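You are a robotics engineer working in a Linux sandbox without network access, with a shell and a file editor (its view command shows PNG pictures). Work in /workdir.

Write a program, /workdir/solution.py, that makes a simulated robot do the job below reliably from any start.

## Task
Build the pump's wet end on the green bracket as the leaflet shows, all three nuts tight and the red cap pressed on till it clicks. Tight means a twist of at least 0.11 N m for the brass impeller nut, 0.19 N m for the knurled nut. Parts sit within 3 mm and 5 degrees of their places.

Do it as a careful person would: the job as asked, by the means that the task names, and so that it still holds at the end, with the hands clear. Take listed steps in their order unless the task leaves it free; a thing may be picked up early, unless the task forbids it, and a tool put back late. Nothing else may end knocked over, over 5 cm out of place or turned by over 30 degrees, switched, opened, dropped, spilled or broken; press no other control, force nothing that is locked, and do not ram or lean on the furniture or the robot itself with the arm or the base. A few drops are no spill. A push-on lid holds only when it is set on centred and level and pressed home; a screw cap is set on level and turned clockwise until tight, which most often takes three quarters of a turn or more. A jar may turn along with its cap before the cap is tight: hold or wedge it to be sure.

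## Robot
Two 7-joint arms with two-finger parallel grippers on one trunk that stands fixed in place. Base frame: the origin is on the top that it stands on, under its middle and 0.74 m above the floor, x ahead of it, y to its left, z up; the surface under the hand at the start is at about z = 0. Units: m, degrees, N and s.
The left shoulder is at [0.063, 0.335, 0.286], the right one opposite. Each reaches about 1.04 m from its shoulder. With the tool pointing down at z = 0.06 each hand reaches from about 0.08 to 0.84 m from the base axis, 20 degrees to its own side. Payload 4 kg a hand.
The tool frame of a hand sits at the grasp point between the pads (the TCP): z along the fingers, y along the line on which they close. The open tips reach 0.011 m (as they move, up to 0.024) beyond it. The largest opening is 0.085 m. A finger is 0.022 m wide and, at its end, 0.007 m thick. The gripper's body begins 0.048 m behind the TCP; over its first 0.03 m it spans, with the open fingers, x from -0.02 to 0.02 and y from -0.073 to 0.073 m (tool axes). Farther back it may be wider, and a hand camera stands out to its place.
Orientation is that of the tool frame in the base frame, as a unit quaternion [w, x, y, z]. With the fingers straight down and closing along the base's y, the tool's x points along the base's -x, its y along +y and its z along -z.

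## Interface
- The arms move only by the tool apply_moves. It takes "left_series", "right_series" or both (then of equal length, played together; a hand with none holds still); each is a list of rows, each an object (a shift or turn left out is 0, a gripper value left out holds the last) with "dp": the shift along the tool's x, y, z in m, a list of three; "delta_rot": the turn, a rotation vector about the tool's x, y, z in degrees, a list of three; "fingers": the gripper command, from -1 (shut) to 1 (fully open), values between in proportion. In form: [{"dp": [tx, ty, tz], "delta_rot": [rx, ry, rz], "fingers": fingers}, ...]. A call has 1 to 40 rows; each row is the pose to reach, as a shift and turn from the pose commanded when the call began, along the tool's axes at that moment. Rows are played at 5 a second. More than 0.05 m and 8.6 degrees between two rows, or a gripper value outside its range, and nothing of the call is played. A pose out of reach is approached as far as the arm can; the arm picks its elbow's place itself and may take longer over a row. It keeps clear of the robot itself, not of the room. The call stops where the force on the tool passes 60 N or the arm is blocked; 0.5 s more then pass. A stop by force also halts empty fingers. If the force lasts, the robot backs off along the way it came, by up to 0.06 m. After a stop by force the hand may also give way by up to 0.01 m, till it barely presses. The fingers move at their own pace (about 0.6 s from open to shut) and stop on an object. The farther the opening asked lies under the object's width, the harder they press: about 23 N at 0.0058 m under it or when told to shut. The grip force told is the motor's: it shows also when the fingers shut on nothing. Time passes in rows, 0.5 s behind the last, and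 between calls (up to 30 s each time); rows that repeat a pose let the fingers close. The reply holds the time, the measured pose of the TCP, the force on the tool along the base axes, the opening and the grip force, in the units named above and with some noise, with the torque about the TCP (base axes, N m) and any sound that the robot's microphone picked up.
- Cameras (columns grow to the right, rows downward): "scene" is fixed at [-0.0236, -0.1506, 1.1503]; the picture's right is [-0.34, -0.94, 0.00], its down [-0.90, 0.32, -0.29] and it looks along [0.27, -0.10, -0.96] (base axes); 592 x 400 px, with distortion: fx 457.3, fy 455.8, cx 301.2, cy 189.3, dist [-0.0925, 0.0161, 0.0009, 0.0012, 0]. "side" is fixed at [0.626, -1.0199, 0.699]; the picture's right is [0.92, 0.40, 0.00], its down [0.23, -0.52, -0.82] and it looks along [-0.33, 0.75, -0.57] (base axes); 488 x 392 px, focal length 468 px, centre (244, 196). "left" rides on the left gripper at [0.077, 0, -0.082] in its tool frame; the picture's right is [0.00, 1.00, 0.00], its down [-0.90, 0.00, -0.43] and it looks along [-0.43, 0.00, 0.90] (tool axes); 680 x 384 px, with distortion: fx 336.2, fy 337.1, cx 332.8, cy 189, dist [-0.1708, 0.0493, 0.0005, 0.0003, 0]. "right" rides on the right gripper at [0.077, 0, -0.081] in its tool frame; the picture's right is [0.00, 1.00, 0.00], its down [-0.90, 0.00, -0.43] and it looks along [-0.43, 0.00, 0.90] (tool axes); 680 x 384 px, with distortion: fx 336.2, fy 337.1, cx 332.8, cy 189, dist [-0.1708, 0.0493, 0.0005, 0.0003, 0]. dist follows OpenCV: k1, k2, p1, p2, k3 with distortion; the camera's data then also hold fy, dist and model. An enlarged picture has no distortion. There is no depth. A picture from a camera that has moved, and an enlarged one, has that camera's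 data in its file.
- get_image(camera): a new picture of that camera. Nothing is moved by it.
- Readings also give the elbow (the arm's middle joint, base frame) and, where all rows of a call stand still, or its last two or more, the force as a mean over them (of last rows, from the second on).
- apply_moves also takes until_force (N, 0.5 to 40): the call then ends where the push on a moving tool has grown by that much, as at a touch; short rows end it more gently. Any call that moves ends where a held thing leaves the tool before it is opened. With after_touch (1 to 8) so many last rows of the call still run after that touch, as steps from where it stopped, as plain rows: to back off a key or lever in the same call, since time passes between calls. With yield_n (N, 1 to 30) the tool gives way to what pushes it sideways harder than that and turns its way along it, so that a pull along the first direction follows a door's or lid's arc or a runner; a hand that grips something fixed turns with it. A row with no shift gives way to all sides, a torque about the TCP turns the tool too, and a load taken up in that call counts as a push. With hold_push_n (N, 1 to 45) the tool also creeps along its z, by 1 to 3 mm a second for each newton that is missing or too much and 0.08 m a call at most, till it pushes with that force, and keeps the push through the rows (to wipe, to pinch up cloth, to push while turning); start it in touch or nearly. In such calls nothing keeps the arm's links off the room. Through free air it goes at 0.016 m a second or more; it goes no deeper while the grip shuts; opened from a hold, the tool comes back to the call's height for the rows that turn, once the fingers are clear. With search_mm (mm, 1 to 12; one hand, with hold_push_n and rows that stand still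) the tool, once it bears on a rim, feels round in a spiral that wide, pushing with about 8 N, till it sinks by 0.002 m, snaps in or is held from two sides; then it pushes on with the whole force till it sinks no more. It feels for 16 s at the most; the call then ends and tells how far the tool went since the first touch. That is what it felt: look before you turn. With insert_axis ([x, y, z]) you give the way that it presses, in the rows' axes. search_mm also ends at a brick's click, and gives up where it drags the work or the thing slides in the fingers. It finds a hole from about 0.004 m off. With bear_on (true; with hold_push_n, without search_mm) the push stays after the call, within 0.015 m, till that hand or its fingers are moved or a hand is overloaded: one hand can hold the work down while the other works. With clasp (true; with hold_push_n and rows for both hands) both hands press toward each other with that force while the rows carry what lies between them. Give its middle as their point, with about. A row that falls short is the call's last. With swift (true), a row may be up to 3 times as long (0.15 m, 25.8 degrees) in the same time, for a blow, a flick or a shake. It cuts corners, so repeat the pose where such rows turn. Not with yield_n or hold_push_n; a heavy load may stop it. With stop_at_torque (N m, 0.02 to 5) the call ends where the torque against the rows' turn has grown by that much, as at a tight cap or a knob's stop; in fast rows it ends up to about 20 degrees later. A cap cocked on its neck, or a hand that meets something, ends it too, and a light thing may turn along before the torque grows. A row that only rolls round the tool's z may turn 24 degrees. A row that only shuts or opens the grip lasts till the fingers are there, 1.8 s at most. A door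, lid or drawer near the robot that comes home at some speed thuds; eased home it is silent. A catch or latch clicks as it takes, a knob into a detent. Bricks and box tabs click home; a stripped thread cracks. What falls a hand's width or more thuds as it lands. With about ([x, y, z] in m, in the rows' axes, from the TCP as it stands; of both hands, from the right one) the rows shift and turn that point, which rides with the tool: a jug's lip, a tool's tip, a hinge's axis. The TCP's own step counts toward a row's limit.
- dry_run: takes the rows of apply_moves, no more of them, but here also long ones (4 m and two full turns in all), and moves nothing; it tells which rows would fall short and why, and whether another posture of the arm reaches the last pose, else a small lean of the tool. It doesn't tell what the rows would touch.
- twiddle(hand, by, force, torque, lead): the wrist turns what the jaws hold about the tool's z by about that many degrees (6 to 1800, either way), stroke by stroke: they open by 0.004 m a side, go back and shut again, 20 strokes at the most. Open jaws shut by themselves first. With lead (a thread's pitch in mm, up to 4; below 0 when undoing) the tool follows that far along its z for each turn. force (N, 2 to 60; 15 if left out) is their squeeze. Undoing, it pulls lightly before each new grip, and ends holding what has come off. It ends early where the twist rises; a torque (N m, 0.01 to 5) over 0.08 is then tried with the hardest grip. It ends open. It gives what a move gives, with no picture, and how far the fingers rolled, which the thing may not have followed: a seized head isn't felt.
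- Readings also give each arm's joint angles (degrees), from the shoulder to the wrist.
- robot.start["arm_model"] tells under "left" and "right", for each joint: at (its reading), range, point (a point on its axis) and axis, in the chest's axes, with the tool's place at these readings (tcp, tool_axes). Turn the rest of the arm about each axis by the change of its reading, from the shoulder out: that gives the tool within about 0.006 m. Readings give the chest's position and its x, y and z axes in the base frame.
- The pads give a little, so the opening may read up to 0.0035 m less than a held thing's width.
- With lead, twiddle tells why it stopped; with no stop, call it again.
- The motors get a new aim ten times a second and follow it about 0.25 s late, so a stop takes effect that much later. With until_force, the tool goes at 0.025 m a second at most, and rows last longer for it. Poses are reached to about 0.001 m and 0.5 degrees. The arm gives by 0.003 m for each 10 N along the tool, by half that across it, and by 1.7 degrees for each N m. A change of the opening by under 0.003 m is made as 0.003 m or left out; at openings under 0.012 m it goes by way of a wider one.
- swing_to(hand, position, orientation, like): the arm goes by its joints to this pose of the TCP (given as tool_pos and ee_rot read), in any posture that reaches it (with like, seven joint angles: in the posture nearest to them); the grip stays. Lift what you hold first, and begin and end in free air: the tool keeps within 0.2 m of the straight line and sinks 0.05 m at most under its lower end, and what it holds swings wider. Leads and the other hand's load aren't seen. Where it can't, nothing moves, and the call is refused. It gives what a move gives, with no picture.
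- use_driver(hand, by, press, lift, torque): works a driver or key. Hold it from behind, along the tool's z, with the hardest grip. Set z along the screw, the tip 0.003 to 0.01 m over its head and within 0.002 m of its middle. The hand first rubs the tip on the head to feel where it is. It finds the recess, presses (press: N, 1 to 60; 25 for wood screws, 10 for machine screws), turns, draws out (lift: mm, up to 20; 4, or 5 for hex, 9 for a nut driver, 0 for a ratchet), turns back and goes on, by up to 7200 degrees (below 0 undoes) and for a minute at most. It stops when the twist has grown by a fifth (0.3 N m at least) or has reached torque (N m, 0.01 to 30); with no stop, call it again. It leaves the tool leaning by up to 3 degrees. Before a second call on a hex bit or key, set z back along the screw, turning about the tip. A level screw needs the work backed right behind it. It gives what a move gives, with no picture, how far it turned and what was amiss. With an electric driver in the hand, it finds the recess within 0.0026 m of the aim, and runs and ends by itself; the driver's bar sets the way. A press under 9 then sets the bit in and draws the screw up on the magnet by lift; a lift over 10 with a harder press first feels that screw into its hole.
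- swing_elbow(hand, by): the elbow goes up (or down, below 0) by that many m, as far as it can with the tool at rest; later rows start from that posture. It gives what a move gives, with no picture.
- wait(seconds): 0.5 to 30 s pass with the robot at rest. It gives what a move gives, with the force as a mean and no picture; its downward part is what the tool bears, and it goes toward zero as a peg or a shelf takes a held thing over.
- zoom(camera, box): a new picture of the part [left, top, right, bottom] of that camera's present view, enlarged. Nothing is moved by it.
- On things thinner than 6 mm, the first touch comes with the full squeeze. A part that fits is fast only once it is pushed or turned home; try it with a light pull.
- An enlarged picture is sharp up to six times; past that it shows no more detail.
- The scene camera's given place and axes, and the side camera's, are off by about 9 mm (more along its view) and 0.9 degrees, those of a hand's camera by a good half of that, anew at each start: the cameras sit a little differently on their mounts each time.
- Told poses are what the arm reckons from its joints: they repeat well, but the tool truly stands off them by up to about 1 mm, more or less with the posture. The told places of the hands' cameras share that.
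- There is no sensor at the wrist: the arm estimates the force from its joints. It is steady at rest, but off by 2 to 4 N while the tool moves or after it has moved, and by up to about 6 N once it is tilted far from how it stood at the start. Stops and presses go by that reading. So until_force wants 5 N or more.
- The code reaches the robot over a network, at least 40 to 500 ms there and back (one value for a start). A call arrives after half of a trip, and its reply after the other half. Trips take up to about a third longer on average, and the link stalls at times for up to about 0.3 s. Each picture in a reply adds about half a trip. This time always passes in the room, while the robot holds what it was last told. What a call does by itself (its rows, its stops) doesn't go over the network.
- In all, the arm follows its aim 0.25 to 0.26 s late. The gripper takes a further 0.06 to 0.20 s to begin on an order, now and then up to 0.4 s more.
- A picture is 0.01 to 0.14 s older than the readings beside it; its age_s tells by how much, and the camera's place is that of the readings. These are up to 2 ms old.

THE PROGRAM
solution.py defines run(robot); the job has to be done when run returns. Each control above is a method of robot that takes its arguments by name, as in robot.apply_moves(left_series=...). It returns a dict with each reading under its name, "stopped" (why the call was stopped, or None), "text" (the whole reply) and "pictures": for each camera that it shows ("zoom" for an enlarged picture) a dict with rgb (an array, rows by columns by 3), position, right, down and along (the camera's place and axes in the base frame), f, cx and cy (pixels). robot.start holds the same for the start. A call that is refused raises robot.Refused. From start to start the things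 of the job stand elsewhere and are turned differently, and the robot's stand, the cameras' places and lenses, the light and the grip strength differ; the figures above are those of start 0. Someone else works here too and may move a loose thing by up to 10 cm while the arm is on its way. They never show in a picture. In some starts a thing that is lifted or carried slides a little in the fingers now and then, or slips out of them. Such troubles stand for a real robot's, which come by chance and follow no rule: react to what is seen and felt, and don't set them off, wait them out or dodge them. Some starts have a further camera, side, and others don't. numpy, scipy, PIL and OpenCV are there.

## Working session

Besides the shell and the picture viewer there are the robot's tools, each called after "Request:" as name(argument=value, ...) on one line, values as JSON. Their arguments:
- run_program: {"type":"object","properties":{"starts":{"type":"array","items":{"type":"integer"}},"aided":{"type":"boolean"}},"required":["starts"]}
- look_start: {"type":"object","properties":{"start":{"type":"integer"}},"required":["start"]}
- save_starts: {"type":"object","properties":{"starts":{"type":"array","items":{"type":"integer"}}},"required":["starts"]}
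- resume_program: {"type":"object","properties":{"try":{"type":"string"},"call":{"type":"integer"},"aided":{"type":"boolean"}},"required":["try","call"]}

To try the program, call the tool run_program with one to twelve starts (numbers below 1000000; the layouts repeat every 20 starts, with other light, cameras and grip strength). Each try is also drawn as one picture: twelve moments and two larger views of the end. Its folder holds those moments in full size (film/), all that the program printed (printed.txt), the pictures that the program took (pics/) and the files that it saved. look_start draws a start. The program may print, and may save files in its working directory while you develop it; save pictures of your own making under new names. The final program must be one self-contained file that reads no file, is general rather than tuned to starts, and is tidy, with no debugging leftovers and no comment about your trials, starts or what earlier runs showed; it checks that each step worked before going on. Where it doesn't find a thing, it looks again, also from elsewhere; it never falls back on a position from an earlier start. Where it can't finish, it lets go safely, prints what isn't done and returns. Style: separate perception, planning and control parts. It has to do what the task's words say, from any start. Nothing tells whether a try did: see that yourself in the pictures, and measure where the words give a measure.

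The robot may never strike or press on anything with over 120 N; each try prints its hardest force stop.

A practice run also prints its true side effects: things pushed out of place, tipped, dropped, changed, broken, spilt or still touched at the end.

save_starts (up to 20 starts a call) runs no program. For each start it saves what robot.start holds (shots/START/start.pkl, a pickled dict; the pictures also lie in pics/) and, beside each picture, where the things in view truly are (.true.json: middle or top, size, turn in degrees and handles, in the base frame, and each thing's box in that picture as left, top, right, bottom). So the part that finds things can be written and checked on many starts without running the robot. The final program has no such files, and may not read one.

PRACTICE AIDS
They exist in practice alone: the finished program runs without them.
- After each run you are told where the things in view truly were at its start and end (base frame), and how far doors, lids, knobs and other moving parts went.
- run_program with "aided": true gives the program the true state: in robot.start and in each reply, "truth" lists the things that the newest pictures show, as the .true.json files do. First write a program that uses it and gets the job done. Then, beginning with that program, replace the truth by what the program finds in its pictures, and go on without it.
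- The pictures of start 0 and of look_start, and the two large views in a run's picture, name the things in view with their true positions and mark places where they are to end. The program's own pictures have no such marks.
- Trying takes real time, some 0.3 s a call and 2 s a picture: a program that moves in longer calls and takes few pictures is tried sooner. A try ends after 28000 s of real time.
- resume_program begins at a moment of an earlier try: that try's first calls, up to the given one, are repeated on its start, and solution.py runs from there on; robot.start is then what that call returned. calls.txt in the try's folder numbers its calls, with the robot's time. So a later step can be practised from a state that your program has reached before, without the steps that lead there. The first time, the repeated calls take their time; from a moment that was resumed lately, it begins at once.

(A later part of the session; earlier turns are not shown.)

```bash
cd /workdir; cat src/c_vision.py
```

```text
# ======================================================================================
# Perception: pictures, and fitting shapes to their edges
# ======================================================================================

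class Lens:
    """Maps points in a camera's frame to pixels."""

    def __init__(self, picture):
        self.focal = np.array([picture["f"], picture.get("fy", picture["f"])], float)
        self.centre = np.array([picture["cx"], picture["cy"]], float) - 0.5
        self.bend = np.array(picture.get("dist", np.zeros(5)), float)
        self.size = np.array(picture["rgb"].shape[1::-1])

    def pixels(self, points):
        depth = np.maximum(points[..., 2], 1e-3)
        x, y = np.clip(points[..., 0] / depth, -3, 3), np.clip(points[..., 1] / depth, -3, 3)
        if self.bend.any():
            k1, k2, p1, p2, k3 = self.bend
            r2 = np.minimum(x * x + y * y, 2.5)
            gain = 1 + r2 * (k1 + r2 * (k2 + r2 * k3))
            x, y = (x * gain + 2 * p1 * x * y + p2 * (r2 + 2 * x * x), y * gain + p1 * (r2 + 2 * y * y) + 2 * p2 * x * y)
        return np.stack([x, y], -1) * self.focal + self.centre

    def holds(self, pixels, border=2):
        return ((pixels >= border) & (pixels <= self.size - 1 - border)).all(-1)


def told_camera(picture):
    return Pose(picture["position"], nearest_rotation(np.c_[picture["right"], picture["down"], picture["along"]]))


def sample(image, pixels):
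    """The image's values at any array of pixel positions."""
    flat = pixels.reshape(-1, 2).astype(np.float32)
    count, width = len(flat), 1024
    flat = np.vstack([flat, np.zeros((width - count % width, 2), np.float32)]).reshape(-1, width, 2)
    values = cv2.remap(image, flat, None, cv2.INTER_LINEAR, borderMode=cv2.BORDER_REPLICATE)
    return values.reshape(-1, *image.shape[2:])[:count].reshape(*pixels.shape[:-1], *image.shape[2:])


def edge_field(tone, floor):
    """Per pixel, the direction of its edge as a doubled angle, of length 1 where the contrast is well over floor."""
    gx, gy = (cv2.Sobel(tone, cv2.CV_32F, *order, ksize=3, scale=1 / 8) for order in ((1, 0), (0, 1)))
    xx, xy, yy = (gx * gx).sum(-1), (gx * gy).sum(-1), (gy * gy).sum(-1)
    return np.dstack([xx - yy, 2 * xy]) / (xx + yy + floor ** 2)[..., None]


class View:
    """A picture with the pose of its camera, the pose of the tool that carried it, and what hides the scene."""

    def __init__(self, picture, camera, tool=None):
        self.rgb, self.lens, self.camera, self.tool = picture["rgb"], Lens(picture), camera, tool
        self.clear = np.ones(self.rgb.shape[:2], np.uint8)
        self._tones, self._fields = {}, {}

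    def pixels(self, points):
        return self.lens.pixels(self.camera.into(points))

    def scale(self, point):
        """Pixels to the metre at that point."""
        return self.lens.focal[0] / max(self.camera.into(point)[2], 1e-3)

    def cover(self, points):
        """Marks the picture as blocked inside the outline of these points."""
        ahead = points[self.camera.into(points)[:, 2] > 0.01]
        if len(ahead) >= 3:
            outline = cv2.convexHull(np.clip(self.pixels(ahead), -20000, 20000).astype(np.int32))
            cv2.fillConvexPoly(self.clear, outline, 0)

    def shows(self, pixels):
        return self.lens.holds(pixels) & (sample(self.clear, pixels) > 0)

    def colours(self, points):
        """The colours of those of the points that are in sight."""
        pixels = self.pixels(points)
        return sample(self.rgb, pixels)[self.shows(pixels)].astype(float)

    def tone(self, blur=1.0):
        """The smoothed picture, its shadows lifted so that edges count alike in light and dark."""
        if blur not in self._tones:
            self._tones[blur] = cv2.GaussianBlur(16 * np.sqrt(self.rgb.astype(np.float32) + 4), (0, 0), blur)
        return self._tones[blur]

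    def field(self, blur=1.0):
        if blur not in self._fields:
            self._fields[blur] = edge_field(self.tone(blur), 3.5 / blur)
        return self._fields[blur]

    def edges(self, shape, pose):
        """The shape's edge points that are in sight: in its own frame, as pixels, and their normals in the picture."""
        points, tangents = shape.edges_seen_from(pose.into(self.camera.p))
        pixels = self.pixels(pose.out(points))
        along = self.pixels(pose.out(points + tangents * 0.1 * MM)) - pixels
        along /= np.linalg.norm(along, axis=1, keepdims=True) + 1e-12
        seen = self.shows(pixels)
        return points[seen], pixels[seen], (along[:, ::-1] * [-1, 1])[seen]

    def agreement(self, pixels, normals, blur=1.0):
        """From 0 to 1: how clearly an edge with each normal runs through each pixel."""
        doubled = np.stack([normals[:, 0] ** 2 - normals[:, 1] ** 2, 2 * normals[:, 0] * normals[:, 1]], -1)
        return np.clip((sample(self.field(blur), pixels) * doubled).sum(-1), 0, 1) ** 3

    def nearest_edges(self, pixels, normals, reach):
        """How far along each normal the likeliest edge lies (pixels), and a weight for it."""
        steps = np.arange(-np.ceil(reach) - 1.5, np.ceil(reach) + 1.6, 0.5)
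        track = pixels[:, None] + normals[:, None] * steps[:, None]
        sideways = (normals[:, ::-1] * [-1, 1])[:, None]
        profile = sum(sample(self.tone(), track + sideways * k) for k in (-1.5, 0, 1.5)) / 3
        slope, steps = np.linalg.norm(profile[:, 2:] - profile[:, :-2], axis=-1), steps[1:-1]
        peak = (slope[:, 1:-1] >= slope[:, :-2]) & (slope[:, 1:-1] > slope[:, 2:])
        worth = peak * slope[:, 1:-1] / (slope[:, 1:-1] + 8) * np.exp(-(steps[1:-1] / reach) ** 2)
        rows, best = np.arange(len(pixels)), worth.argmax(1) + 1
        before, top, after = (slope[rows, best + k] for k in (-1, 0, 1))
        offset = steps[best] + 0.25 * np.clip((before - after) / np.minimum(before - 2 * top + after, -1e-6), -1, 1)
        return offset, (worth.max(1) > 0) * self.agreement(pixels + normals * offset[:, None], normals)


def match_score(views, shape, pose):
    """From 0 to 1: the share of the shape's edges in sight that the pictures bear out."""
    scores = []
    for view in views:
        _, pixels, normals = view.edges(shape, pose)
        slack = max(0.6, 0.2 * MM * view.scale(pose.p))
        scores.append(np.max([view.agreement(pixels + normals * k * slack, normals) for k in (-1, 0, 1)], axis=0))
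    scores = np.concatenate(scores)
    return float(scores.sum() / max(len(scores), 0.3 * len(shape.points) * len(views)))


def best_of(views, shape, pose, shifts, turns=(0.0,), grain=0.5 * MM):
    """The pose that fits best among the given shifts (parent frame) and turns about the shape's own axis."""
    best, best_score = pose, -1.0
    for angle in turns:
        turned, scores = pose.nudged([0, 0, 0, 0, 0, angle]), np.zeros(len(shifts))
        for view in views:
            points, _, normals = view.edges(shape, turned)
            if len(points):
                blur = max(1.0, round(0.6 * grain * view.scale(pose.p)))
                pixels = view.pixels(turned.out(points) + shifts[:, None])
                scores += (view.agreement(pixels, normals, blur) * view.shows(pixels)).mean(1)
        if scores.max() > best_score:
            best, best_score = turned.shifted(shifts[scores.argmax()]), scores.max()
    return best


def shift_grid(span, step, axes=np.eye(3)[:2]):
    """Shifts of up to span along the two axes."""
    ticks = np.arange(-round(span / step), round(span / step) + 1) * step
    return np.stack(np.meshgrid(ticks, ticks), -1).reshape(-1, 2) @ axes


def refine(views, shape, pose, slack, reaches=(1.2, 0.6, 0.4)):
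    """Draws the shape onto the nearest edges, looking as far as each reach (mm) in turn.

    slack says how far each of the pose's three shifts (mm) and turns (degrees) may be off; 0 holds one fixed.
    """
    slack = np.array(slack, float)
    free, step = np.flatnonzero(slack), np.zeros(6)
    for reach in reaches:
        pairs = []
        for view in views:
            points, pixels, normals = view.edges(shape, pose.nudged(step))
            if len(points):
                scale = view.scale(pose.p) * MM
                offset, weight = view.nearest_edges(pixels, normals, max(1.5, reach * scale))
                spread = max(0.5, scale * max(0.12, reach / 4))
                pairs.append((view, points, pixels + normals * offset[:, None], normals / spread, weight))
        if not pairs:
            break

        def misses(step):
            moved = pose.nudged(step)
            return np.concatenate([((v.pixels(moved.out(p)) - goal) * n).sum(1) for v, p, goal, n, _ in pairs])

        weights, miss = np.concatenate([pair[-1] for pair in pairs]), misses(step)
        slopes = np.stack([(misses(step + 0.01 * np.eye(6)[i]) - miss) / 0.01 for i in free], 1)
        change = np.zeros(len(free))
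        for _ in range(8):
            trust = 0.25 * weights / (1 + (miss + slopes @ change) ** 2)
            normal = slopes.T @ (slopes * trust[:, None]) + np.diag(slack[free] ** -2)
            change = -np.linalg.solve(normal, slopes.T @ (trust * miss) + step[free] / slack[free] ** 2)
        step[free] += change
    return pose.nudged(step)


def zoom_box(pixels, size, most=6.0):
    """The part of a picture, shaped like the whole, that holds these pixels and is enlarged so many times at most."""
    low, high = pixels.min(0), pixels.max(0)
    half = size / 2 * np.clip(((high - low) / size).max(), 1 / most, 1)
    middle = np.clip((low + high) / 2, half, size - half)
    return [int(round(value)) for value in (*(middle - half), *(middle + half))]


def tile_boxes(size, share=0.58):
    """Four overlapping parts that make up a picture."""
    (w, h), (x, y) = np.round(size * share), size - np.round(size * share)
    return [[int(left), int(top), int(left + w), int(top + h)] for top in (0, y) for left in (0, x)]
```

```bash
cd /workdir; cat src/d_finding.py
```

```text
# ======================================================================================
# Perception: finding the bracket, the parts and the furniture
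# ======================================================================================

@dataclass(eq=False)
class Thing:
    kind: Kind
    pose: Pose
    score: float = 1.0

    @property
    def is_sure(self):
        return self.score >= 0.42


def has_colour(colours, name):
    """Which of the RGB values pass for the named colour, whatever the light."""
    r, g, b = np.moveaxis(np.asarray(colours, float) + 2, -1, 0)
    high, low = np.maximum(np.maximum(r, g), b), np.minimum(np.minimum(r, g), b)
    return {"green": lambda: (g > 1.13 * r) & (g > 0.95 * b) & (b > r),
            "red": lambda: (r > 1.35 * g) & (r > 1.35 * b) & (g < 1.3 * b),
            "brass": lambda: (r > 1.35 * b) & (g > 1.2 * b) & (r > 0.98 * g),
            "plain": lambda: high < 1.6 * low}[name]()


def colour_share(view, kind, pose):
    colours = view.colours(pose.out(ring_points(*kind.face)))
    return float(has_colour(colours, kind.colour).mean()) if len(colours) >= 6 else 0.0


class TopView:
    """A picture laid out on a level plane, in which level circles are round and can be searched for."""
    HEIGHT = 16 * MM

    def __init__(self, view, spread=1.15):
        self.view, self.eye = view, view.camera.p
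        far = spread * self.eye[2]
        ground = np.r_[self.eye[:2], self.HEIGHT] + shift_grid(far, far / 40)
        ground = ground[view.lens.holds(view.pixels(ground))]
        self.empty = len(ground) < 4
        if self.empty:
            return
        self.step = max(0.7 * MM, 0.9 / view.scale(ground.mean(0)))
        self.origin = ground[:, :2].min(0) - far / 40
        xs, ys = (np.arange(a, b, self.step) for a, b in zip(self.origin, ground[:, :2].max(0) + far / 40))
        pixels = view.pixels(np.stack(np.meshgrid(xs, ys, [self.HEIGHT]), -1)[:, :, 0])
        shown = cv2.erode(view.shows(pixels).astype(np.uint8), np.ones((3, 3), np.uint8))
        self.field = edge_field(sample(view.tone(0.8), pixels), 3.5) * shown[..., None]

    def ring_scores(self, radius, height):
        """For each cell, how well a circle over it, at that height, is borne out."""
        grow = (self.eye[2] - self.HEIGHT) / (self.eye[2] - height)
        cells = radius * grow / self.step
        y, x = np.mgrid[-int(cells) - 2:int(cells) + 3, -int(cells) - 2:int(cells) + 3]
        band, angle = np.clip(1.2 - np.abs(np.hypot(x, y) - cells), 0, 1), 2 * np.arctan2(y, x)
        scores = sum(cv2.filter2D(self.field[..., i], -1, band * wave / band.sum(), borderType=cv2.BORDER_CONSTANT)
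                     for i, wave in enumerate((np.cos(angle), np.sin(angle))))
        shift = (self.eye[:2] - self.origin) / self.step * (1 - grow)
        return cv2.warpAffine(scores, np.c_[np.eye(2) * grow, shift], scores.shape[::-1],
                              flags=cv2.INTER_LINEAR | cv2.WARP_INVERSE_MAP)

    def peaks(self, kind, scores, least, apart):
        """Parts at the cells that score best within so many cells round them, best first."""
        rows, columns = np.nonzero((scores > least) & (scores >= cv2.dilate(scores, np.ones((int(apart) * 2 + 1,) * 2, np.uint8))))
        things = [Thing(kind, Pose([*(self.origin + self.step * np.array([c, r])), 0]), float(scores[r, c]))
                  for r, c in zip(rows, columns)]
        return sorted(things, key=lambda thing: -thing.score)

    def candidates(self, kind, least, most=5):
        """Where a part of this kind may stand, going by its circles and its colour."""
        if self.empty:
            return []
        scores = np.mean([self.ring_scores(*ring) for ring in kind.rings], axis=0)
        things = self.peaks(kind, scores, least, kind.rings[0][0] / self.step)[:40]
        return [thing for thing in things if colour_share(self.view, kind, thing.pose) > 0.5][:most]

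    def lumps(self, kind, most=8):
        """Where a part of this kind may lie in any way, going by edges of all directions that crowd together."""
        if self.empty:
            return []
        size = min(kind.radius, 0.03) / self.step
        field = self.field * np.linalg.norm(self.field, axis=-1, keepdims=True)
        crowd, drift = (cv2.GaussianBlur(image, (0, 0), 0.8 * size) for image in (np.linalg.norm(field, axis=-1), field))
        return self.peaks(kind, (crowd - 0.8 * np.linalg.norm(drift, axis=-1)) * size / 15, 0.15, size)[:most]


def fit_standing(views, kind, near, span=3 * MM):
    """The part, standing within span of a pose, as the pictures show it. If it lies on its side, it points about as the pose does."""
    grain, pose = max(0.4 * MM, span / 12, 0.7 / views[0].scale(near.p)), near
    if kind.lies:
        pose = best_of(views, kind.shape, pose, shift_grid(span, 1.5 * grain), np.arange(-45, 45, 7.5), 1.5 * grain)
        pose = best_of(views, kind.shape, pose, shift_grid(5 * MM, grain / 2), np.arange(-4, 5, 2), grain / 2)
    else:
        pose = best_of(views, kind.shape, pose, shift_grid(span, grain), grain=grain)
        if kind.period:
            turns = np.arange(0, kind.period, min(4.0, kind.period / 6))
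            pose = best_of(views, kind.shape, pose, shift_grid(3 * grain, grain), turns, grain)
    pose = refine(views, kind.shape, pose, [2, 2, 0.7, 0, 0, 4 if kind.period else 0])
    return Thing(kind, pose, match_score(views, kind.shape, pose))


LOOK_ALIKES = ((CERAMIC, SPRING, KNURLED_NUT), (CHAMBER, DIFFUSER))


def shows_mark(view, thing):
    """Whether the view shows the part's mark; None if it has none in sight."""
    kind = thing.kind
    if kind is not kind.part and kind.part.dark_foot:
        pose, foot = thing.pose @ kind.attitude, np.vstack([ring_points(9.5 * MM, 0), ring_points(kind.part.radius, 2 * MM)])
        foot = view.colours(pose.out(foot[~kind.part.shape.hides(foot, pose.into(view.camera.p))]))
        bench = view.colours(thing.pose.out(ring_points(1.5 * kind.radius, 0)))
        return bool(foot.size and bench.size and np.median(foot) < 0.72 * np.median(bench))
    if kind.mark and len(view.edges(kind.mark, thing.pose)[0]) > 0.6 * len(kind.mark.points):
        return match_score([view], kind.mark, thing.pose) > (0.12 if kind.lies else 0.25)
    return None


def is_borne_out(view, thing, least_if_faint=0.28):
    """Whether the view shows the part's edges, and its mark if that is in sight."""
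    return (thing.is_sure or thing.kind.faint and thing.score > least_if_faint) and shows_mark(view, thing) is not False


def recognise(view, guesses, span, possible):
    """Which of the possible kinds stands where the guesses say, be it one that they name or one that looks like it; or None."""
    places = {guess.kind.part: guess.pose for guess in guesses[::-1]}
    for guess, family in product(guesses, LOOK_ALIKES):
        if guess.kind.part in family:
            places = {**dict.fromkeys(family, guess.pose), **places}
    fits = [fit_standing([view], kind, places[kind.part].nudged([0, 0, 0, 0, 0, by]), span)
            for kind in possible if kind.part in places for by in (range(0, 360, 90) if kind.lies else (0,))]
    fits = [fit for fit in fits if is_borne_out(view, fit)]
    return max(fits, key=lambda fit: fit.score + fit.kind.mark_worth * bool(shows_mark(view, fit)), default=None)


def fit_bracket(view, near):
    """The bracket near a place, or None. The brass outlet tells its front from its back."""
    grain = max(1.5 * MM, 1 / view.scale(near.p))
    pose = best_of([view], BRACKET.shape, near, shift_grid(2 * grain, grain), np.arange(0, 180, 2.0), 2 * grain)
    pose = refine([view], BRACKET.shape, pose, [5, 5, 10, 1, 1, 3], (4, 2, 1))
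    pose = Pose.upright(pose.p * [1, 1, 0] + (view.camera.p - pose.p) * [1, 1, 0] * pose.p[2] / -view.camera.p[2], pose.yaw)
    outlet = box_points((-0.008, -0.056, 0.03), (0.008, -0.044, 0.03), 0.004)
    choices = [pose, pose.nudged([0, 0, 0, 0, 0, 180])]
    brass = [has_colour(view.colours(choice.out(outlet)), "brass").sum() / len(outlet) for choice in choices]
    if max(brass) < 0.25 + min(brass):
        return None
    pose = choices[int(np.argmax(brass))]
    fitted = refine([view], BRACKET.shape, pose, [5, 5, 10, 1, 1, 3], (2, 1))
    return Thing(BRACKET, pose, match_score([view], BRACKET.shape, fitted))


def find_bracket(views):
    """The bracket's pose as the best of these views shows it, or None."""
    found = [fit_bracket(view, near.pose) for view in views for near in TopView(view).candidates(BRACKET, 0.2, 3)]
    found = [thing for thing in found if thing and thing.score > 0.35]
    return max(found, key=lambda thing: thing.score).pose if found else None


def fit_bracket_closely(view, shape, near, span):
    """The bracket within span of a pose, free to seem tilted and raised, as it does to a camera that sits askew."""
    ray = near.out(UP * 0.03) - view.camera.p
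    fits = []
    for depth in (0, 0.012, -0.012, 0.024, -0.024):
        pose = near.shifted(ray / length(ray) * depth)
        pose = best_of([view], shape, pose, shift_grid(span, 2 * MM), np.arange(-4, 5, 2), 2.5 * MM)
        pose = refine([view], shape, pose, [4, 4, 8, 1.5, 1.5, 2], (3, 2, 1.2, 0.6, 0.4))
        fits.append(Thing(BRACKET, pose, match_score([view], shape, pose)))
        if fits[-1].score > 0.68:
            break
    return max(fits, key=lambda fit: fit.score)


def refit_bracket(view, shape, known):
    """The bracket's pose that puts the tip of its shaft where this view has it."""
    pose = refine([view], shape, known, [1, 1, 0.5, 0.2, 0.2, 0.3])
    if match_score([view], shape, pose) < 0.35:
        return known
    return Pose.upright(pose.out(UP * SHAFT_TOP) * [1, 1, 0], pose.yaw)


def fit_held(view, thing):
    """A part in the fingers as the view shows it, given the pose in the tool frame from which it may have slid."""
    kind, before = thing.kind, view.tool @ thing.pose
    in_place = best_of([view], kind.shape, before, shift_grid(1.6 * MM, 0.4 * MM))
    slides = shift_grid(6 * MM, 0.5 * MM, view.tool.R.T[::2]) + view.tool.R[:, 2] * 3 * MM
    pads = view.tool.out([0, 0, tip_reach(kind.grip_width) - 4 * MM])
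    fits = []
    for swing in (None, 0, -5, 5, -11, 11):
        swivel = turn(view.tool.R[:, 1] * (swing or 0))
        swung = Pose(pads + swivel @ (before.p - pads), swivel @ before.R)
        pose = in_place if swing is None else best_of([view], kind.shape, swung, slides)
        pose = refine([view], kind.shape, pose, [2, 2, 1, 2, 2, 3 if kind.period else 0])
        fits.append(Thing(kind, view.tool.inverse() @ pose, match_score([view], kind.shape, pose)))
    return max(fits, key=lambda fit: fit.score + 0.08 * (fit is fits[0]))


def fit_seated(view, kind, seat, others):
    """A part at or above its seat as the view shows it; others are the things round it."""
    shape = kind.shape.among([(other.kind.shape, seat.inverse() @ other.pose) for other in others])
    heights = np.arange(-4, max(20, (SHAFT_TOP - seat.p[2]) / MM), 0.5)[:, None] * MM * UP
    turns = np.arange(0, kind.period, kind.period / 12) if kind in NUTS else (0.0,)
    pose = best_of([view], shape, seat, heights, turns, MM)
    pose = refine([view], shape, pose, [0.4, 0.4, 2, 1, 1, 3 if kind.period else 0])
    return Thing(kind, pose, match_score([view], shape, pose))


def fit_leaflet(views, near, span, turns):
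    """The leaflet near a pose, by its outline, which is brighter inside than outside; with a score from 0 to 1."""
    half, slope = np.array([LEAFLET_SIZE[0] / 2, 0, 0]), LEAFLET_RISE / length(LEAFLET_RISE)
    rim, inward = [], []
    for share in np.linspace(0.03, 0.97, 20):
        foot, middle = LEAFLET_FOOT + half * (2 * share - 1), LEAFLET_FOOT + LEAFLET_RISE * share
        rim += [foot, foot + LEAFLET_RISE, middle - half, middle + half]
        inward += [slope, -slope, [1, 0, 0], [-1, 0, 0]]
    rim, inward = np.array(rim), np.array(inward) * 0.005
    step = max(0.003, span / 30)
    shifts, best, best_score = shift_grid(span, step, near.R.T[:2]), near, -1.0
    shifts = shifts[np.abs(shifts @ near.R[:, 1]) <= max(span / 2, 0.03)]
    greys = [view.tone().mean(-1) for view in views]
    for angle in turns:
        pose, total, count = near.nudged([0, 0, 0, 0, 0, angle]), 0.0, 0.0
        for view, grey in zip(views, greys):
            inside, outside = (view.pixels(pose.out(rim + sign * inward) + shifts[:, None]) for sign in (1, -1))
            shown = view.shows(inside) & view.shows(outside)
            total = total + (np.tanh((sample(grey, inside) - sample(grey, outside)) / 30) * shown).sum(1)
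            count = count + shown.sum(1)
        scores = total / np.maximum(count, len(rim) / 2)
        if scores.max() > best_score:
            best, best_score = pose.shifted(shifts[scores.argmax()]), float(scores.max())
    return best, best_score


def free_of_cartons(views, leaflet, sign, known):
    """How far along the wall, to one side of the leaflet, the views show no carton, going on from where that is known."""
    while known < 0.7:
        patch = leaflet.out(box_points((sign * known, -0.03, 0.01), (sign * (known + 0.04), 0.05, 0.02), 0.008))
        sights = [colours for view in views for colours in [view.colours(patch)] if len(colours) == len(patch)]
        if not sights or any(has_colour(colours, "brass").mean() > 0.08 for colours in sights):
            break
        known += 0.01
    return known


def solve_mount(sightings, bracket):
    """How a hand's camera truly sits, and where that hand finds the bracket.

    Each sighting is the camera's told pose and the bracket's pose in the camera's frame.
    """
    marks = box_points((-0.05, -0.04, 0.02), (0.05, 0.04, 0.12))

    def unpack(x):
        return Pose().nudged(x[:6]), bracket.nudged([*x[6:9], 0, 0, x[9]])

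    def misses(x):
        mount, place = unpack(x)
        gaps = [((told @ mount @ seen).out(marks) - place.out(marks)).ravel() / MM for told, seen in sightings]
        return np.concatenate(gaps + [x[:3] / [10, 10, 20], x[3:6] / 1.5, [place.p[2] / (0.5 * MM)]])

    answer = least_squares(misses, np.zeros(10))
    return *unpack(answer.x), float(np.sqrt(np.mean(answer.fun ** 2))) * MM
```

```bash
cd /workdir; cat src/e_planning.py
```

```text
# ======================================================================================
# Planning: reach, clearance, routes, grasps and lookouts
# ======================================================================================

HOVER = 0.055          # how far over its grasp a hand stops to look
LEAN_UNDER = -35       # how far a hand can lean at the bench with its camera under it
LEANS_OVER = (46, 35)  # and with its camera over it, as far as there is room
HOME_HEIGHT = 0.42
PARKING_HEIGHT = 0.5
ARM_SPACING = 0.19     # the least distance between the middle lines of the two arms


class Arm:
    """An arm's reach, reckoned with its elbow straight up."""

    def __init__(self, start, side):
        model = start["arm_model"][side]
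        chest = Pose(start["chest position"], nearest_rotation(np.transpose(start["chest axes"])))
        joints = chest.out(model["point"])
        self.shoulder = np.r_[joints[0, :2], joints[1, 2]]
        self.upper, self.fore = length(joints[3] - joints[1]), length(joints[5] - joints[3])
        self.wrist_to_tcp = length(chest.out(model["tcp"]) - joints[5])
        self.sense, self.limits = np.sign(model["axis"][0][2]), np.array(model["range"])
        self.wall_gap = lambda point: np.inf
        self.neighbour = np.full((1, 3), 9.0)  # points along the other arm
        self.parking = None

    def posture(self, tool):
        """The seven joint angles for a pose of the tool, or None if it is too far away."""
        down = tool.R[:, 2]
        span = tool.p - down * self.wrist_to_tcp - self.shoulder
        a, b, d = self.upper, self.fore, length(span)
        if not abs(a - b) < d < a + b:
            return None
        azimuth = heading(span)
        elbow = 180 - np.degrees(np.arccos((a * a + b * b - d * d) / (2 * a * b)))
        shoulder = np.degrees(np.arccos(span[2] / d) - np.arccos((a * a + d * d - b * b) / (2 * a * d)))
        hinge = direction(azimuth + 90)
        forearm = turn(hinge * (shoulder + elbow)) @ UP
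        twist = np.degrees(np.arctan2(down @ hinge, down @ np.cross(hinge, forearm)))
        wrist_hinge = turn(forearm * twist) @ hinge
        roll = np.degrees(np.arctan2(wrist_hinge @ tool.R[:, 0], -wrist_hinge @ tool.R[:, 1]))
        bend = np.degrees(np.arccos(np.clip(forearm @ down, -1, 1)))
        return np.array([self.sense * azimuth, shoulder, 0, elbow, -self.sense * twist, bend, self.sense * roll])

    def elbow(self, angles):
        return self.shoulder + self.upper * turn(direction(self.sense * angles[0] + 90) * angles[1])[:, 2]

    def skeleton(self, elbow, tool):
        """Points along the arm and in its camera."""
        joints = np.array([self.shoulder, elbow, *tool.out([[0, 0, -self.wrist_to_tcp], [0, 0, 0], [0.07, 0, -0.14]])])
        share = np.array([0, 0.25, 0.5, 0.75])[:, None, None]
        return np.vstack([(joints[:3] + share * (joints[1:4] - joints[:3])).reshape(-1, 3), joints[3:]])

    def slack(self, tool, elbow_room=0.15):
        """By about how many degrees the arm stays inside a comfortable range, off the wall and off the other arm."""
        angles = self.posture(tool)
        if angles is None:
            return -90.0
        low, high = self.limits[:, 0] + [5, 5, 0, 20, 85, 125, 15], self.limits[:, 1] - [5, 5, 0, 3, 85, 5, 15]
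        elbow = self.elbow(angles)
        room = min(self.wall_gap(elbow) - elbow_room, cdist(self.skeleton(elbow, tool), self.neighbour).min() - ARM_SPACING)
        return float(min(np.minimum(angles - low, high - angles).min(), np.degrees(room / self.upper)))

    def polar(self, tool):
        """A pose as radius and azimuth from the shoulder, height, yaw from that azimuth (0 to 360), and lean."""
        span = tool.p - self.shoulder
        lean = np.degrees(np.arcsin(-tool.R[:, 2] @ direction(tool.yaw)))
        return np.array([length(span[:2]), heading(span), tool.p[2], (tool.yaw - heading(span)) % 360, lean])

    def from_polar(self, radius, azimuth, height, yaw, lean):
        return Pose.tool(self.shoulder * [1, 1, 0] + direction(azimuth) * radius + UP * height, azimuth + yaw, lean)


@lru_cache(maxsize=None)
def hand_points(opening_mm):
    """Points that fill the fingers, the gripper's body, the camera and the wrist, in the tool frame."""
    boxes = finger_boxes(opening_mm * MM)
    return np.vstack([box_points(*box, 6 * MM) for box in boxes[:2]] + [box_points(*box, 14 * MM) for box in boxes[2:]]
                     + [box_points(*box, 25 * MM) for box in HAND_BOXES])


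class Room:
    """What stands on the bench."""

    def __init__(self, arms):
        self.bracket, self.leaflet = None, None
        self.cartons = {sign: CARTON_CORNER[0] for sign in (1, -1)}  # how far to each side of the leaflet there are none
        self.loose = []
        self.built = []
        self.upset = set()  # the kinds of which a part may have fallen over
        self.robot = [(0, 0, 0.05, 0.11), (-0.01, 0, 0.025, 1.2)] + [(*arm.shoulder[:2], 0.075, 0.36) for arm in arms]
        for arm in arms:
            arm.wall_gap = self.wall_gap

    def wall_gap(self, points):
        return LEAFLET_SIZE[1] / 2 - self.leaflet.into(points)[..., 1] if self.leaflet else np.inf

    def known(self, kind=None):
        """The loose parts, of one kind or of any, about which there is no doubt."""
        return [thing for thing in self.loose if thing.is_sure and kind in (None, thing.kind.part)]

    def unbuilt(self, kind):
        return sum(step.kind is kind for step in STEPS) - sum(thing.kind is kind for thing in self.built)

    def possible(self):
        """The kinds that can still be on the bench, in all the ways that they may lie there."""
        return [kind for kind in PARTS + TIPPED if self.unbuilt(kind.part) and (kind in PARTS or kind.part in self.upset)]

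    def pillars(self, without=None):
        """The obstacles that count as upright cylinders, as rows of x, y, radius and top."""
        rows = list(self.robot)
        for thing in [Thing(BRACKET, self.bracket)] + self.built + self.loose:
            if thing is not without:
                rows += [(*thing.pose.out([x, y, 0])[:2], r, thing.pose.p[2] + top) for x, y, r, top in thing.kind.pillars]
        return np.array(rows)

    def gaps(self, points, pillars):
        """For each point, the distance to the furniture and to these pillars."""
        x, y, radius, top = np.transpose(pillars)
        beside = np.hypot(points[:, :1] - x, points[:, 1:2] - y) - radius
        to_pillars = np.maximum(beside, points[:, 2:] - top).min(1, initial=0.15)
        to_plate = (np.abs(self.bracket.into(points)) - PLATE_SIZE * [0.5, 0.5, 1]).max(1)
        x, y, z = self.leaflet.into(points).T
        _, back, height = LEAFLET_RISE
        over_face = (z * back - (y - LEAFLET_FOOT[1]) * height) / length(LEAFLET_RISE)
        to_leaflet = np.max([np.abs(x) - LEAFLET_SIZE[0] / 2, LEAFLET_FOOT[1] - y, over_face, z - height], axis=0) - 5 * MM
        along_wall = np.minimum(self.cartons[1] - x, self.cartons[-1] + x)
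        to_cartons = np.max([along_wall, CARTON_CORNER[1] - y, z - CARTON_CORNER[2]], axis=0)
        return np.min([to_pillars, to_plate, to_leaflet, to_cartons, self.wall_gap(points)], axis=0)

    def clearance(self, points, without=None):
        """The least distance from these points to anything on the bench."""
        pillars = self.pillars(without)
        near = np.linalg.norm(pillars[:, :2] - points.mean(0)[:2], axis=1) - pillars[:, 2] < 0.35
        return float(self.gaps(points, pillars[near]).min())

    def free_cells(self, margin=0.0):
        """Places all over the bench, up to a margin from its edges, where a part can stand."""
        cells = self.leaflet.out(box_points((margin - 0.64, margin - 0.7, 0), (0.64 - margin, 0.06, 0), 0.04)[::2])
        return cells[self.gaps(cells + UP * 0.005, self.robot) > 0.005]

    def in_sight(self, eye, cells):
        """Which cells neither the furniture nor the robot's own stand hides from an eye."""
        rays = cells[:, None] + (eye - cells)[:, None] * np.linspace(0.04, 0.7, 10)[:, None]
        return (self.gaps(rays.reshape(-1, 3), self.robot).reshape(len(cells), -1) > 0).all(1)


def between(start, goal, share):
    return Pose(start.p + (goal.p - start.p) * share, start.R @ turn(rotvec_of(start.R.T @ goal.R) * share))


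def straight(start, goal, step=0.04, angle=7.0):
    """Poses along the straight way from start to goal, no farther apart than a step and an angle."""
    count = int(max(length(goal.p - start.p) / step, length(rotvec_of(start.R.T @ goal.R)) / angle)) + 1
    return [between(start, goal, i / count) for i in range(1, count + 1)]


def sweep(arm, corners):
    """Poses through corners given in the arm's polar terms."""
    poses = []
    for a, b in zip(corners, corners[1:]):
        dr, azimuth, dz, yaw, lean = b - a
        way = length([dr, np.radians(azimuth) * max(a[0], b[0]), dz])
        count = int(max(way / 0.04, np.hypot(azimuth + yaw, lean) / 7, abs(azimuth) / 7, abs(yaw) / 9)) + 1
        poses += [arm.from_polar(*(a + (b - a) * i / count)) for i in range(1, count + 1)]
    return poses


def plan_route(arm, room, start, goal, body):
    """The lowest way from start to goal on which the body (points in the tool frame) keeps clear, or None."""
    gap = lambda pose: room.clearance(pose.out(body))
    least_gap = min(0.025, gap(start) - 2 * MM, gap(goal) - 2 * MM)
    least_slack = min(0, arm.slack(start), arm.slack(goal)) - 1
    first, last = arm.polar(start), arm.polar(goal)
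    ways = [[first, last]]
    for height in (0.12, 0.17, 0.22, 0.28, 0.36, 0.46):
        for inner, outer in ((0.3, 0.62), (0.42, 0.5), (0.27, 0.3), (0.55, 0.6)):
            over = [np.r_[np.clip(end[0], inner, outer), end[1], max(height, end[2]), end[3:]] for end in (first, last)]
            middle = (over[0] + over[1]) / 2
            ways.append([first, *over, last])
            ways.append([first, over[0], np.r_[middle[:3], over[0][3:]], np.r_[middle[:3], over[1][3:]], over[1], last])
    raised = [end + [0, 0, 0.06, 0, 0] for end in (first, last)]
    ways += [[first, raised[0], *way[1:-1], *raised[1:count], last] for count in (1, 2) for way in ways[1:]]
    for corners in ways:
        poses = sweep(arm, corners)[:-1] + [goal]
        if all(arm.slack(pose) >= least_slack for pose in poses) and all(gap(pose) >= least_gap for pose in poses):
            return poses
    return None


def eye_pose(mount, point, yaw, lean, distance):
    """The tool's pose from which its camera sees a point at that distance, a little over the picture's middle."""
    camera = Pose.tool([0, 0, 0], yaw, lean) @ mount
    return Pose.tool(point - camera.out([0, -0.1 * distance, distance]), yaw, lean)


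def plan_eyes(arm, room, mount, point, yaw, lean, distance):
    """Clear poses in reach that see the point about as asked (yaw counts from the arm's azimuth), best first."""
    azimuth = heading(point - arm.shoulder)
    changes = sorted(product((0, -20, 20, -45, 45, -90, 90), (0, -10, 10, -20, 20, -35, 35), (0, -0.04, 0.05)),
                     key=lambda change: abs(change[0]) / 2 + abs(change[1]) + abs(change[2]) * 300)
    for by_yaw, by_lean, by_distance in changes:
        pose = eye_pose(mount, point, azimuth + yaw + by_yaw, lean + by_lean, distance + by_distance)
        if arm.slack(pose) > 3 and room.clearance(pose.out(hand_points(85))) > 0.03:
            yield pose


def plan_home(arm, room, yaw=180.0):
    """A pose high over the free bench, where the arm has room to change its posture."""
    toward = heading(room.bracket.p - arm.shoulder)
    poses = [arm.from_polar(radius, toward + by, HOME_HEIGHT, np.clip(yaw, 30, 330), 0)
             for by, radius in product((0, -10, 10, -20, 20, -35, 35), (0.38, 0.42, 0.32))]
    return max(poses, key=lambda pose: min(room.clearance(pose.out(hand_points(85))), 0.1) + min(arm.slack(pose), 0))


def plan_parking(arm, room, other_arm):
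    """The place to wait, far from the work and the other arm, to which the arm can swing straight from its home."""
    best, best_gap = plan_home(arm, room), 0.0
    home = arm.polar(best)
    for azimuth in range(-120, 121, 10):
        way = sweep(arm, [home, np.array([0.3, azimuth, PARKING_HEIGHT, 180, 0])])
        gap = length((way[-1].p - room.bracket.p)[:2]) + length((way[-1].p - other_arm.shoulder)[:2])
        if gap > best_gap and all(arm.slack(pose, 0.08) > 0 and room.clearance(pose.out(hand_points(85))) > 0.06 for pose in way):
            best, best_gap = way[-1], gap
    return best


def plan_lookout(hands, room, cells, worth, height):
    """The hand and the pose from which the most worth of the bench's cells is in sight; the first hand is preferred."""
    choices = []
    for hand, radius, azimuth, yaw, lean in product(hands, (0.32, 0.42, 0.52, 0.6), range(-105, 106, 15), (145, 180, 215), (0, 18)):
        pose = hand.arm.from_polar(radius, azimuth, height, yaw, lean)
        if hand.arm.slack(pose) > 3:
            camera = pose @ hand.mount
            pixels = hand.lens.pixels(camera.into(cells))
            seen = hand.lens.holds(pixels, 25) & (pixels[:, 1] < 0.66 * hand.lens.size[1])
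            seen &= np.linalg.norm(cells[:, :2] - camera.p[:2], axis=1) < 0.85 * camera.p[2]
            choices.append((worth * seen * (1 if hand is hands[0] else 0.6), hand, pose))
    best, best_worth = (None, None), 0.0
    for gain, hand, pose in sorted(choices, key=lambda choice: -choice[0].sum()):
        if gain.sum() > best_worth and room.clearance(pose.out(hand_points(85))) > 0.05:
            total = gain[gain > 0][room.in_sight((pose @ hand.mount).p, cells[gain > 0])].sum()
            if total > best_worth:
                best, best_worth = (hand, pose), total
    return best


@dataclass(frozen=True, eq=False)
class Grasp:
    thing: Thing
    side: str
    yaw: float
    lean: float
    cost: float = 0.0
    suits: bool = True  # whether the part can be fitted as it is held

    @property
    def opening(self):
        return self.thing.kind.grip_width + 12 * MM

    @property
    def pose(self):
        """The pads' lowest corner ends at the part's grip level, and the part's middle lies between them."""
        kind, tool = self.thing.kind, Pose.tool([0, 0, 0], self.yaw, self.lean)
        low_side = -1 if self.lean > 0 else 1
        if not self.lean:
            inward = FINGER_WIDTH / 2
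        else:
            inward = 20 * MM if abs(self.lean) == kind.lean else 9 * MM * np.tan(np.radians(45 - abs(self.lean)))
        corner = self.thing.pose.p - direction(self.yaw) * low_side * inward + UP * kind.grip_level
        return tool.shifted(corner - tool.out([low_side * FINGER_WIDTH / 2, 0, tip_reach(kind.grip_width)]))

    @property
    def hover(self):
        return self.pose.shifted(UP * HOVER)


def suits_fitting(arm, room, kind, lean):
    """Whether an arm can fit a part that it holds with this lean."""
    if kind is not kind.part or abs(lean) != kind.lean:
        return False
    if not lean:
        return True
    seated = Thing(kind, room.bracket @ next(step.seat for step in STEPS if step.kind is kind))
    poses = [Grasp(seated, "", room.bracket.yaw + yaw, lean).pose for yaw in (90, 270)]
    return any(min(arm.slack(pose), arm.slack(pose.shifted(UP * 0.12))) > 6 for pose in poses)


def plan_righting(part):
    """For a part with this pose in the tool frame: the leans at which to set it down, best first, each with a price.

    It is stood upright, or nearly so, if the hand can lean that far; else it is laid on its side.
    """
    upright, choices = np.degrees(np.arctan2(part.R[0, 2], -part.R[2, 2])), []
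    for (wanted, price), most in product(((upright, 0), (wrap(upright - 90), 70), (wrap(upright + 90), 70)), LEANS_OVER):
        lean = float(np.clip(wanted, LEAN_UNDER, most))
        choices.append((price + 2 * abs(wanted - lean), lean))
    return sorted(set(choices))


def plan_grasps(arms, room, thing, at_hand):
    """The ways to take a part, best first: as it is to be fitted or righted, with room to spare, by the arm at hand."""
    kind, grasps = thing.kind, []
    yaws = thing.pose.yaw + np.arange(0, 360, 180 if kind.lies else 60 if kind.flats else 15)
    leans = (0, 12, -12, 20, -20, 30, -30) if kind is kind.part else (0, -12, -20, -28, LEAN_UNDER, 20, *LEANS_OVER)
    for (side, arm), lean in product(arms.items(), leans):
        suits = suits_fitting(arm, room, kind, lean)
        for yaw in yaws:
            grasp = Grasp(thing, side, yaw, lean)
            slack = min(arm.slack(grasp.pose), arm.slack(grasp.hover))
            if slack < 0:
                continue
            body = hand_points(round(grasp.opening / MM))
            gap = min(room.clearance(grasp.pose.shifted(UP * rise).out(body), thing) for rise in (0, HOVER))
            if gap > 0:
                righting = plan_righting(grasp.pose.inverse() @ thing.pose @ kind.attitude)[0][0]
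                cost = ((0 if suits else 60 + abs(lean) / 2 + 2 * righting) + 12 * (side != at_hand) + 2 * max(0, 8 - slack)
                        + 500 * MM / (gap + 4 * MM) + 0.06 * abs(arm.polar(grasp.pose)[3] - 180))
                grasps.append(Grasp(thing, side, yaw, lean, cost, suits))
    return sorted(grasps, key=lambda grasp: grasp.cost)


def plan_set_downs(arm, room, held, body, lean):
    """Poses of the tool at this lean that set the held part down in a free place within easy reach, best first."""
    height = -Pose.tool([0, 0, 0], 0, lean).out(body)[:, 2].min()
    cells = room.free_cells(0.1)
    free = room.gaps(cells + UP * 3 * MM, room.pillars()) - held.kind.radius
    costs = 1 / np.clip(free, 0.01, 0.08) + 25 * np.linalg.norm(cells - room.bracket.p, axis=1)
    for i in np.argsort(costs):
        span = (cells[i] - arm.shoulder)[:2]
        for yaw in sorted(range(45, 316, 15), key=lambda yaw: abs(yaw - 180)) if free[i] > 0.025 and 0.3 < length(span) < 0.66 else ():
            tool = Pose.tool([0, 0, 0], heading(span) + yaw, lean)
            pose = tool.shifted(cells[i] - tool.out(held.pose.p)).at_height(height)
            if min(arm.slack(pose), arm.slack(pose.shifted(UP * HOVER))) > 5 and room.clearance(pose.out(body)) > 0.018:
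                yield pose
                break


def at_rest(kind, pose):
    """What becomes of a part that is let go in this pose, just over the bench."""
    rest = min([kind] + [other for other in TIPPED if other.part is kind], key=lambda other: abs(other.attitude.tilt - pose.tilt))
    return Thing(rest, Pose.upright(pose.out(UP * rest.waist) * [1, 1, 0], pose.yaw if rest is kind else heading(pose.R[:, 2])))


def tool_over(held, seat, yaw):
    """The tool's pose, at about that yaw, that holds a part upright on a seat and turned to fit it."""
    tool = Pose.tool([0, 0, 0], yaw)
    part = tool @ held.pose
    if part.tilt > 1.5 and held.kind not in NUTS:
        hinge = np.cross(part.R[:, 2], UP)
        tool = Pose(R=turn(hinge / length(hinge) * part.tilt)) @ tool
    if held.kind in (IMPELLER, COVER):
        tool = Pose(R=turn(UP * wrap(seat.yaw - (tool @ held.pose).yaw, held.kind.period))) @ tool
    return tool.shifted(seat.p - (tool @ held.pose).p)


def plan_fitting_yaw(arm, held, seat, bracket):
    """The tool's yaw for fitting a part, clear of the studs and with the wrist near its middle.

    An upright hand closes across the line of the studs; one that leans has to lean square to that line.
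    """
    middle = 260 if held.kind in NUTS else 180

    def cost(yaw):
        pose = tool_over(held, seat.at_height(0.15), yaw)
        across = 0 if held.kind in (COVER, CAP, *NUTS) else abs(wrap(pose.yaw - bracket.yaw, 180))
        slack = min(arm.slack(pose), arm.slack(tool_over(held, seat, yaw)))
        return max(across, 10) + 0.25 * abs(arm.polar(pose)[3] - middle) + 20 * max(0, 8 - slack)
    return min(bracket.yaw + (np.array([90, 270]) if held.kind.lean else np.arange(0, 360, 10)), key=cost)
```

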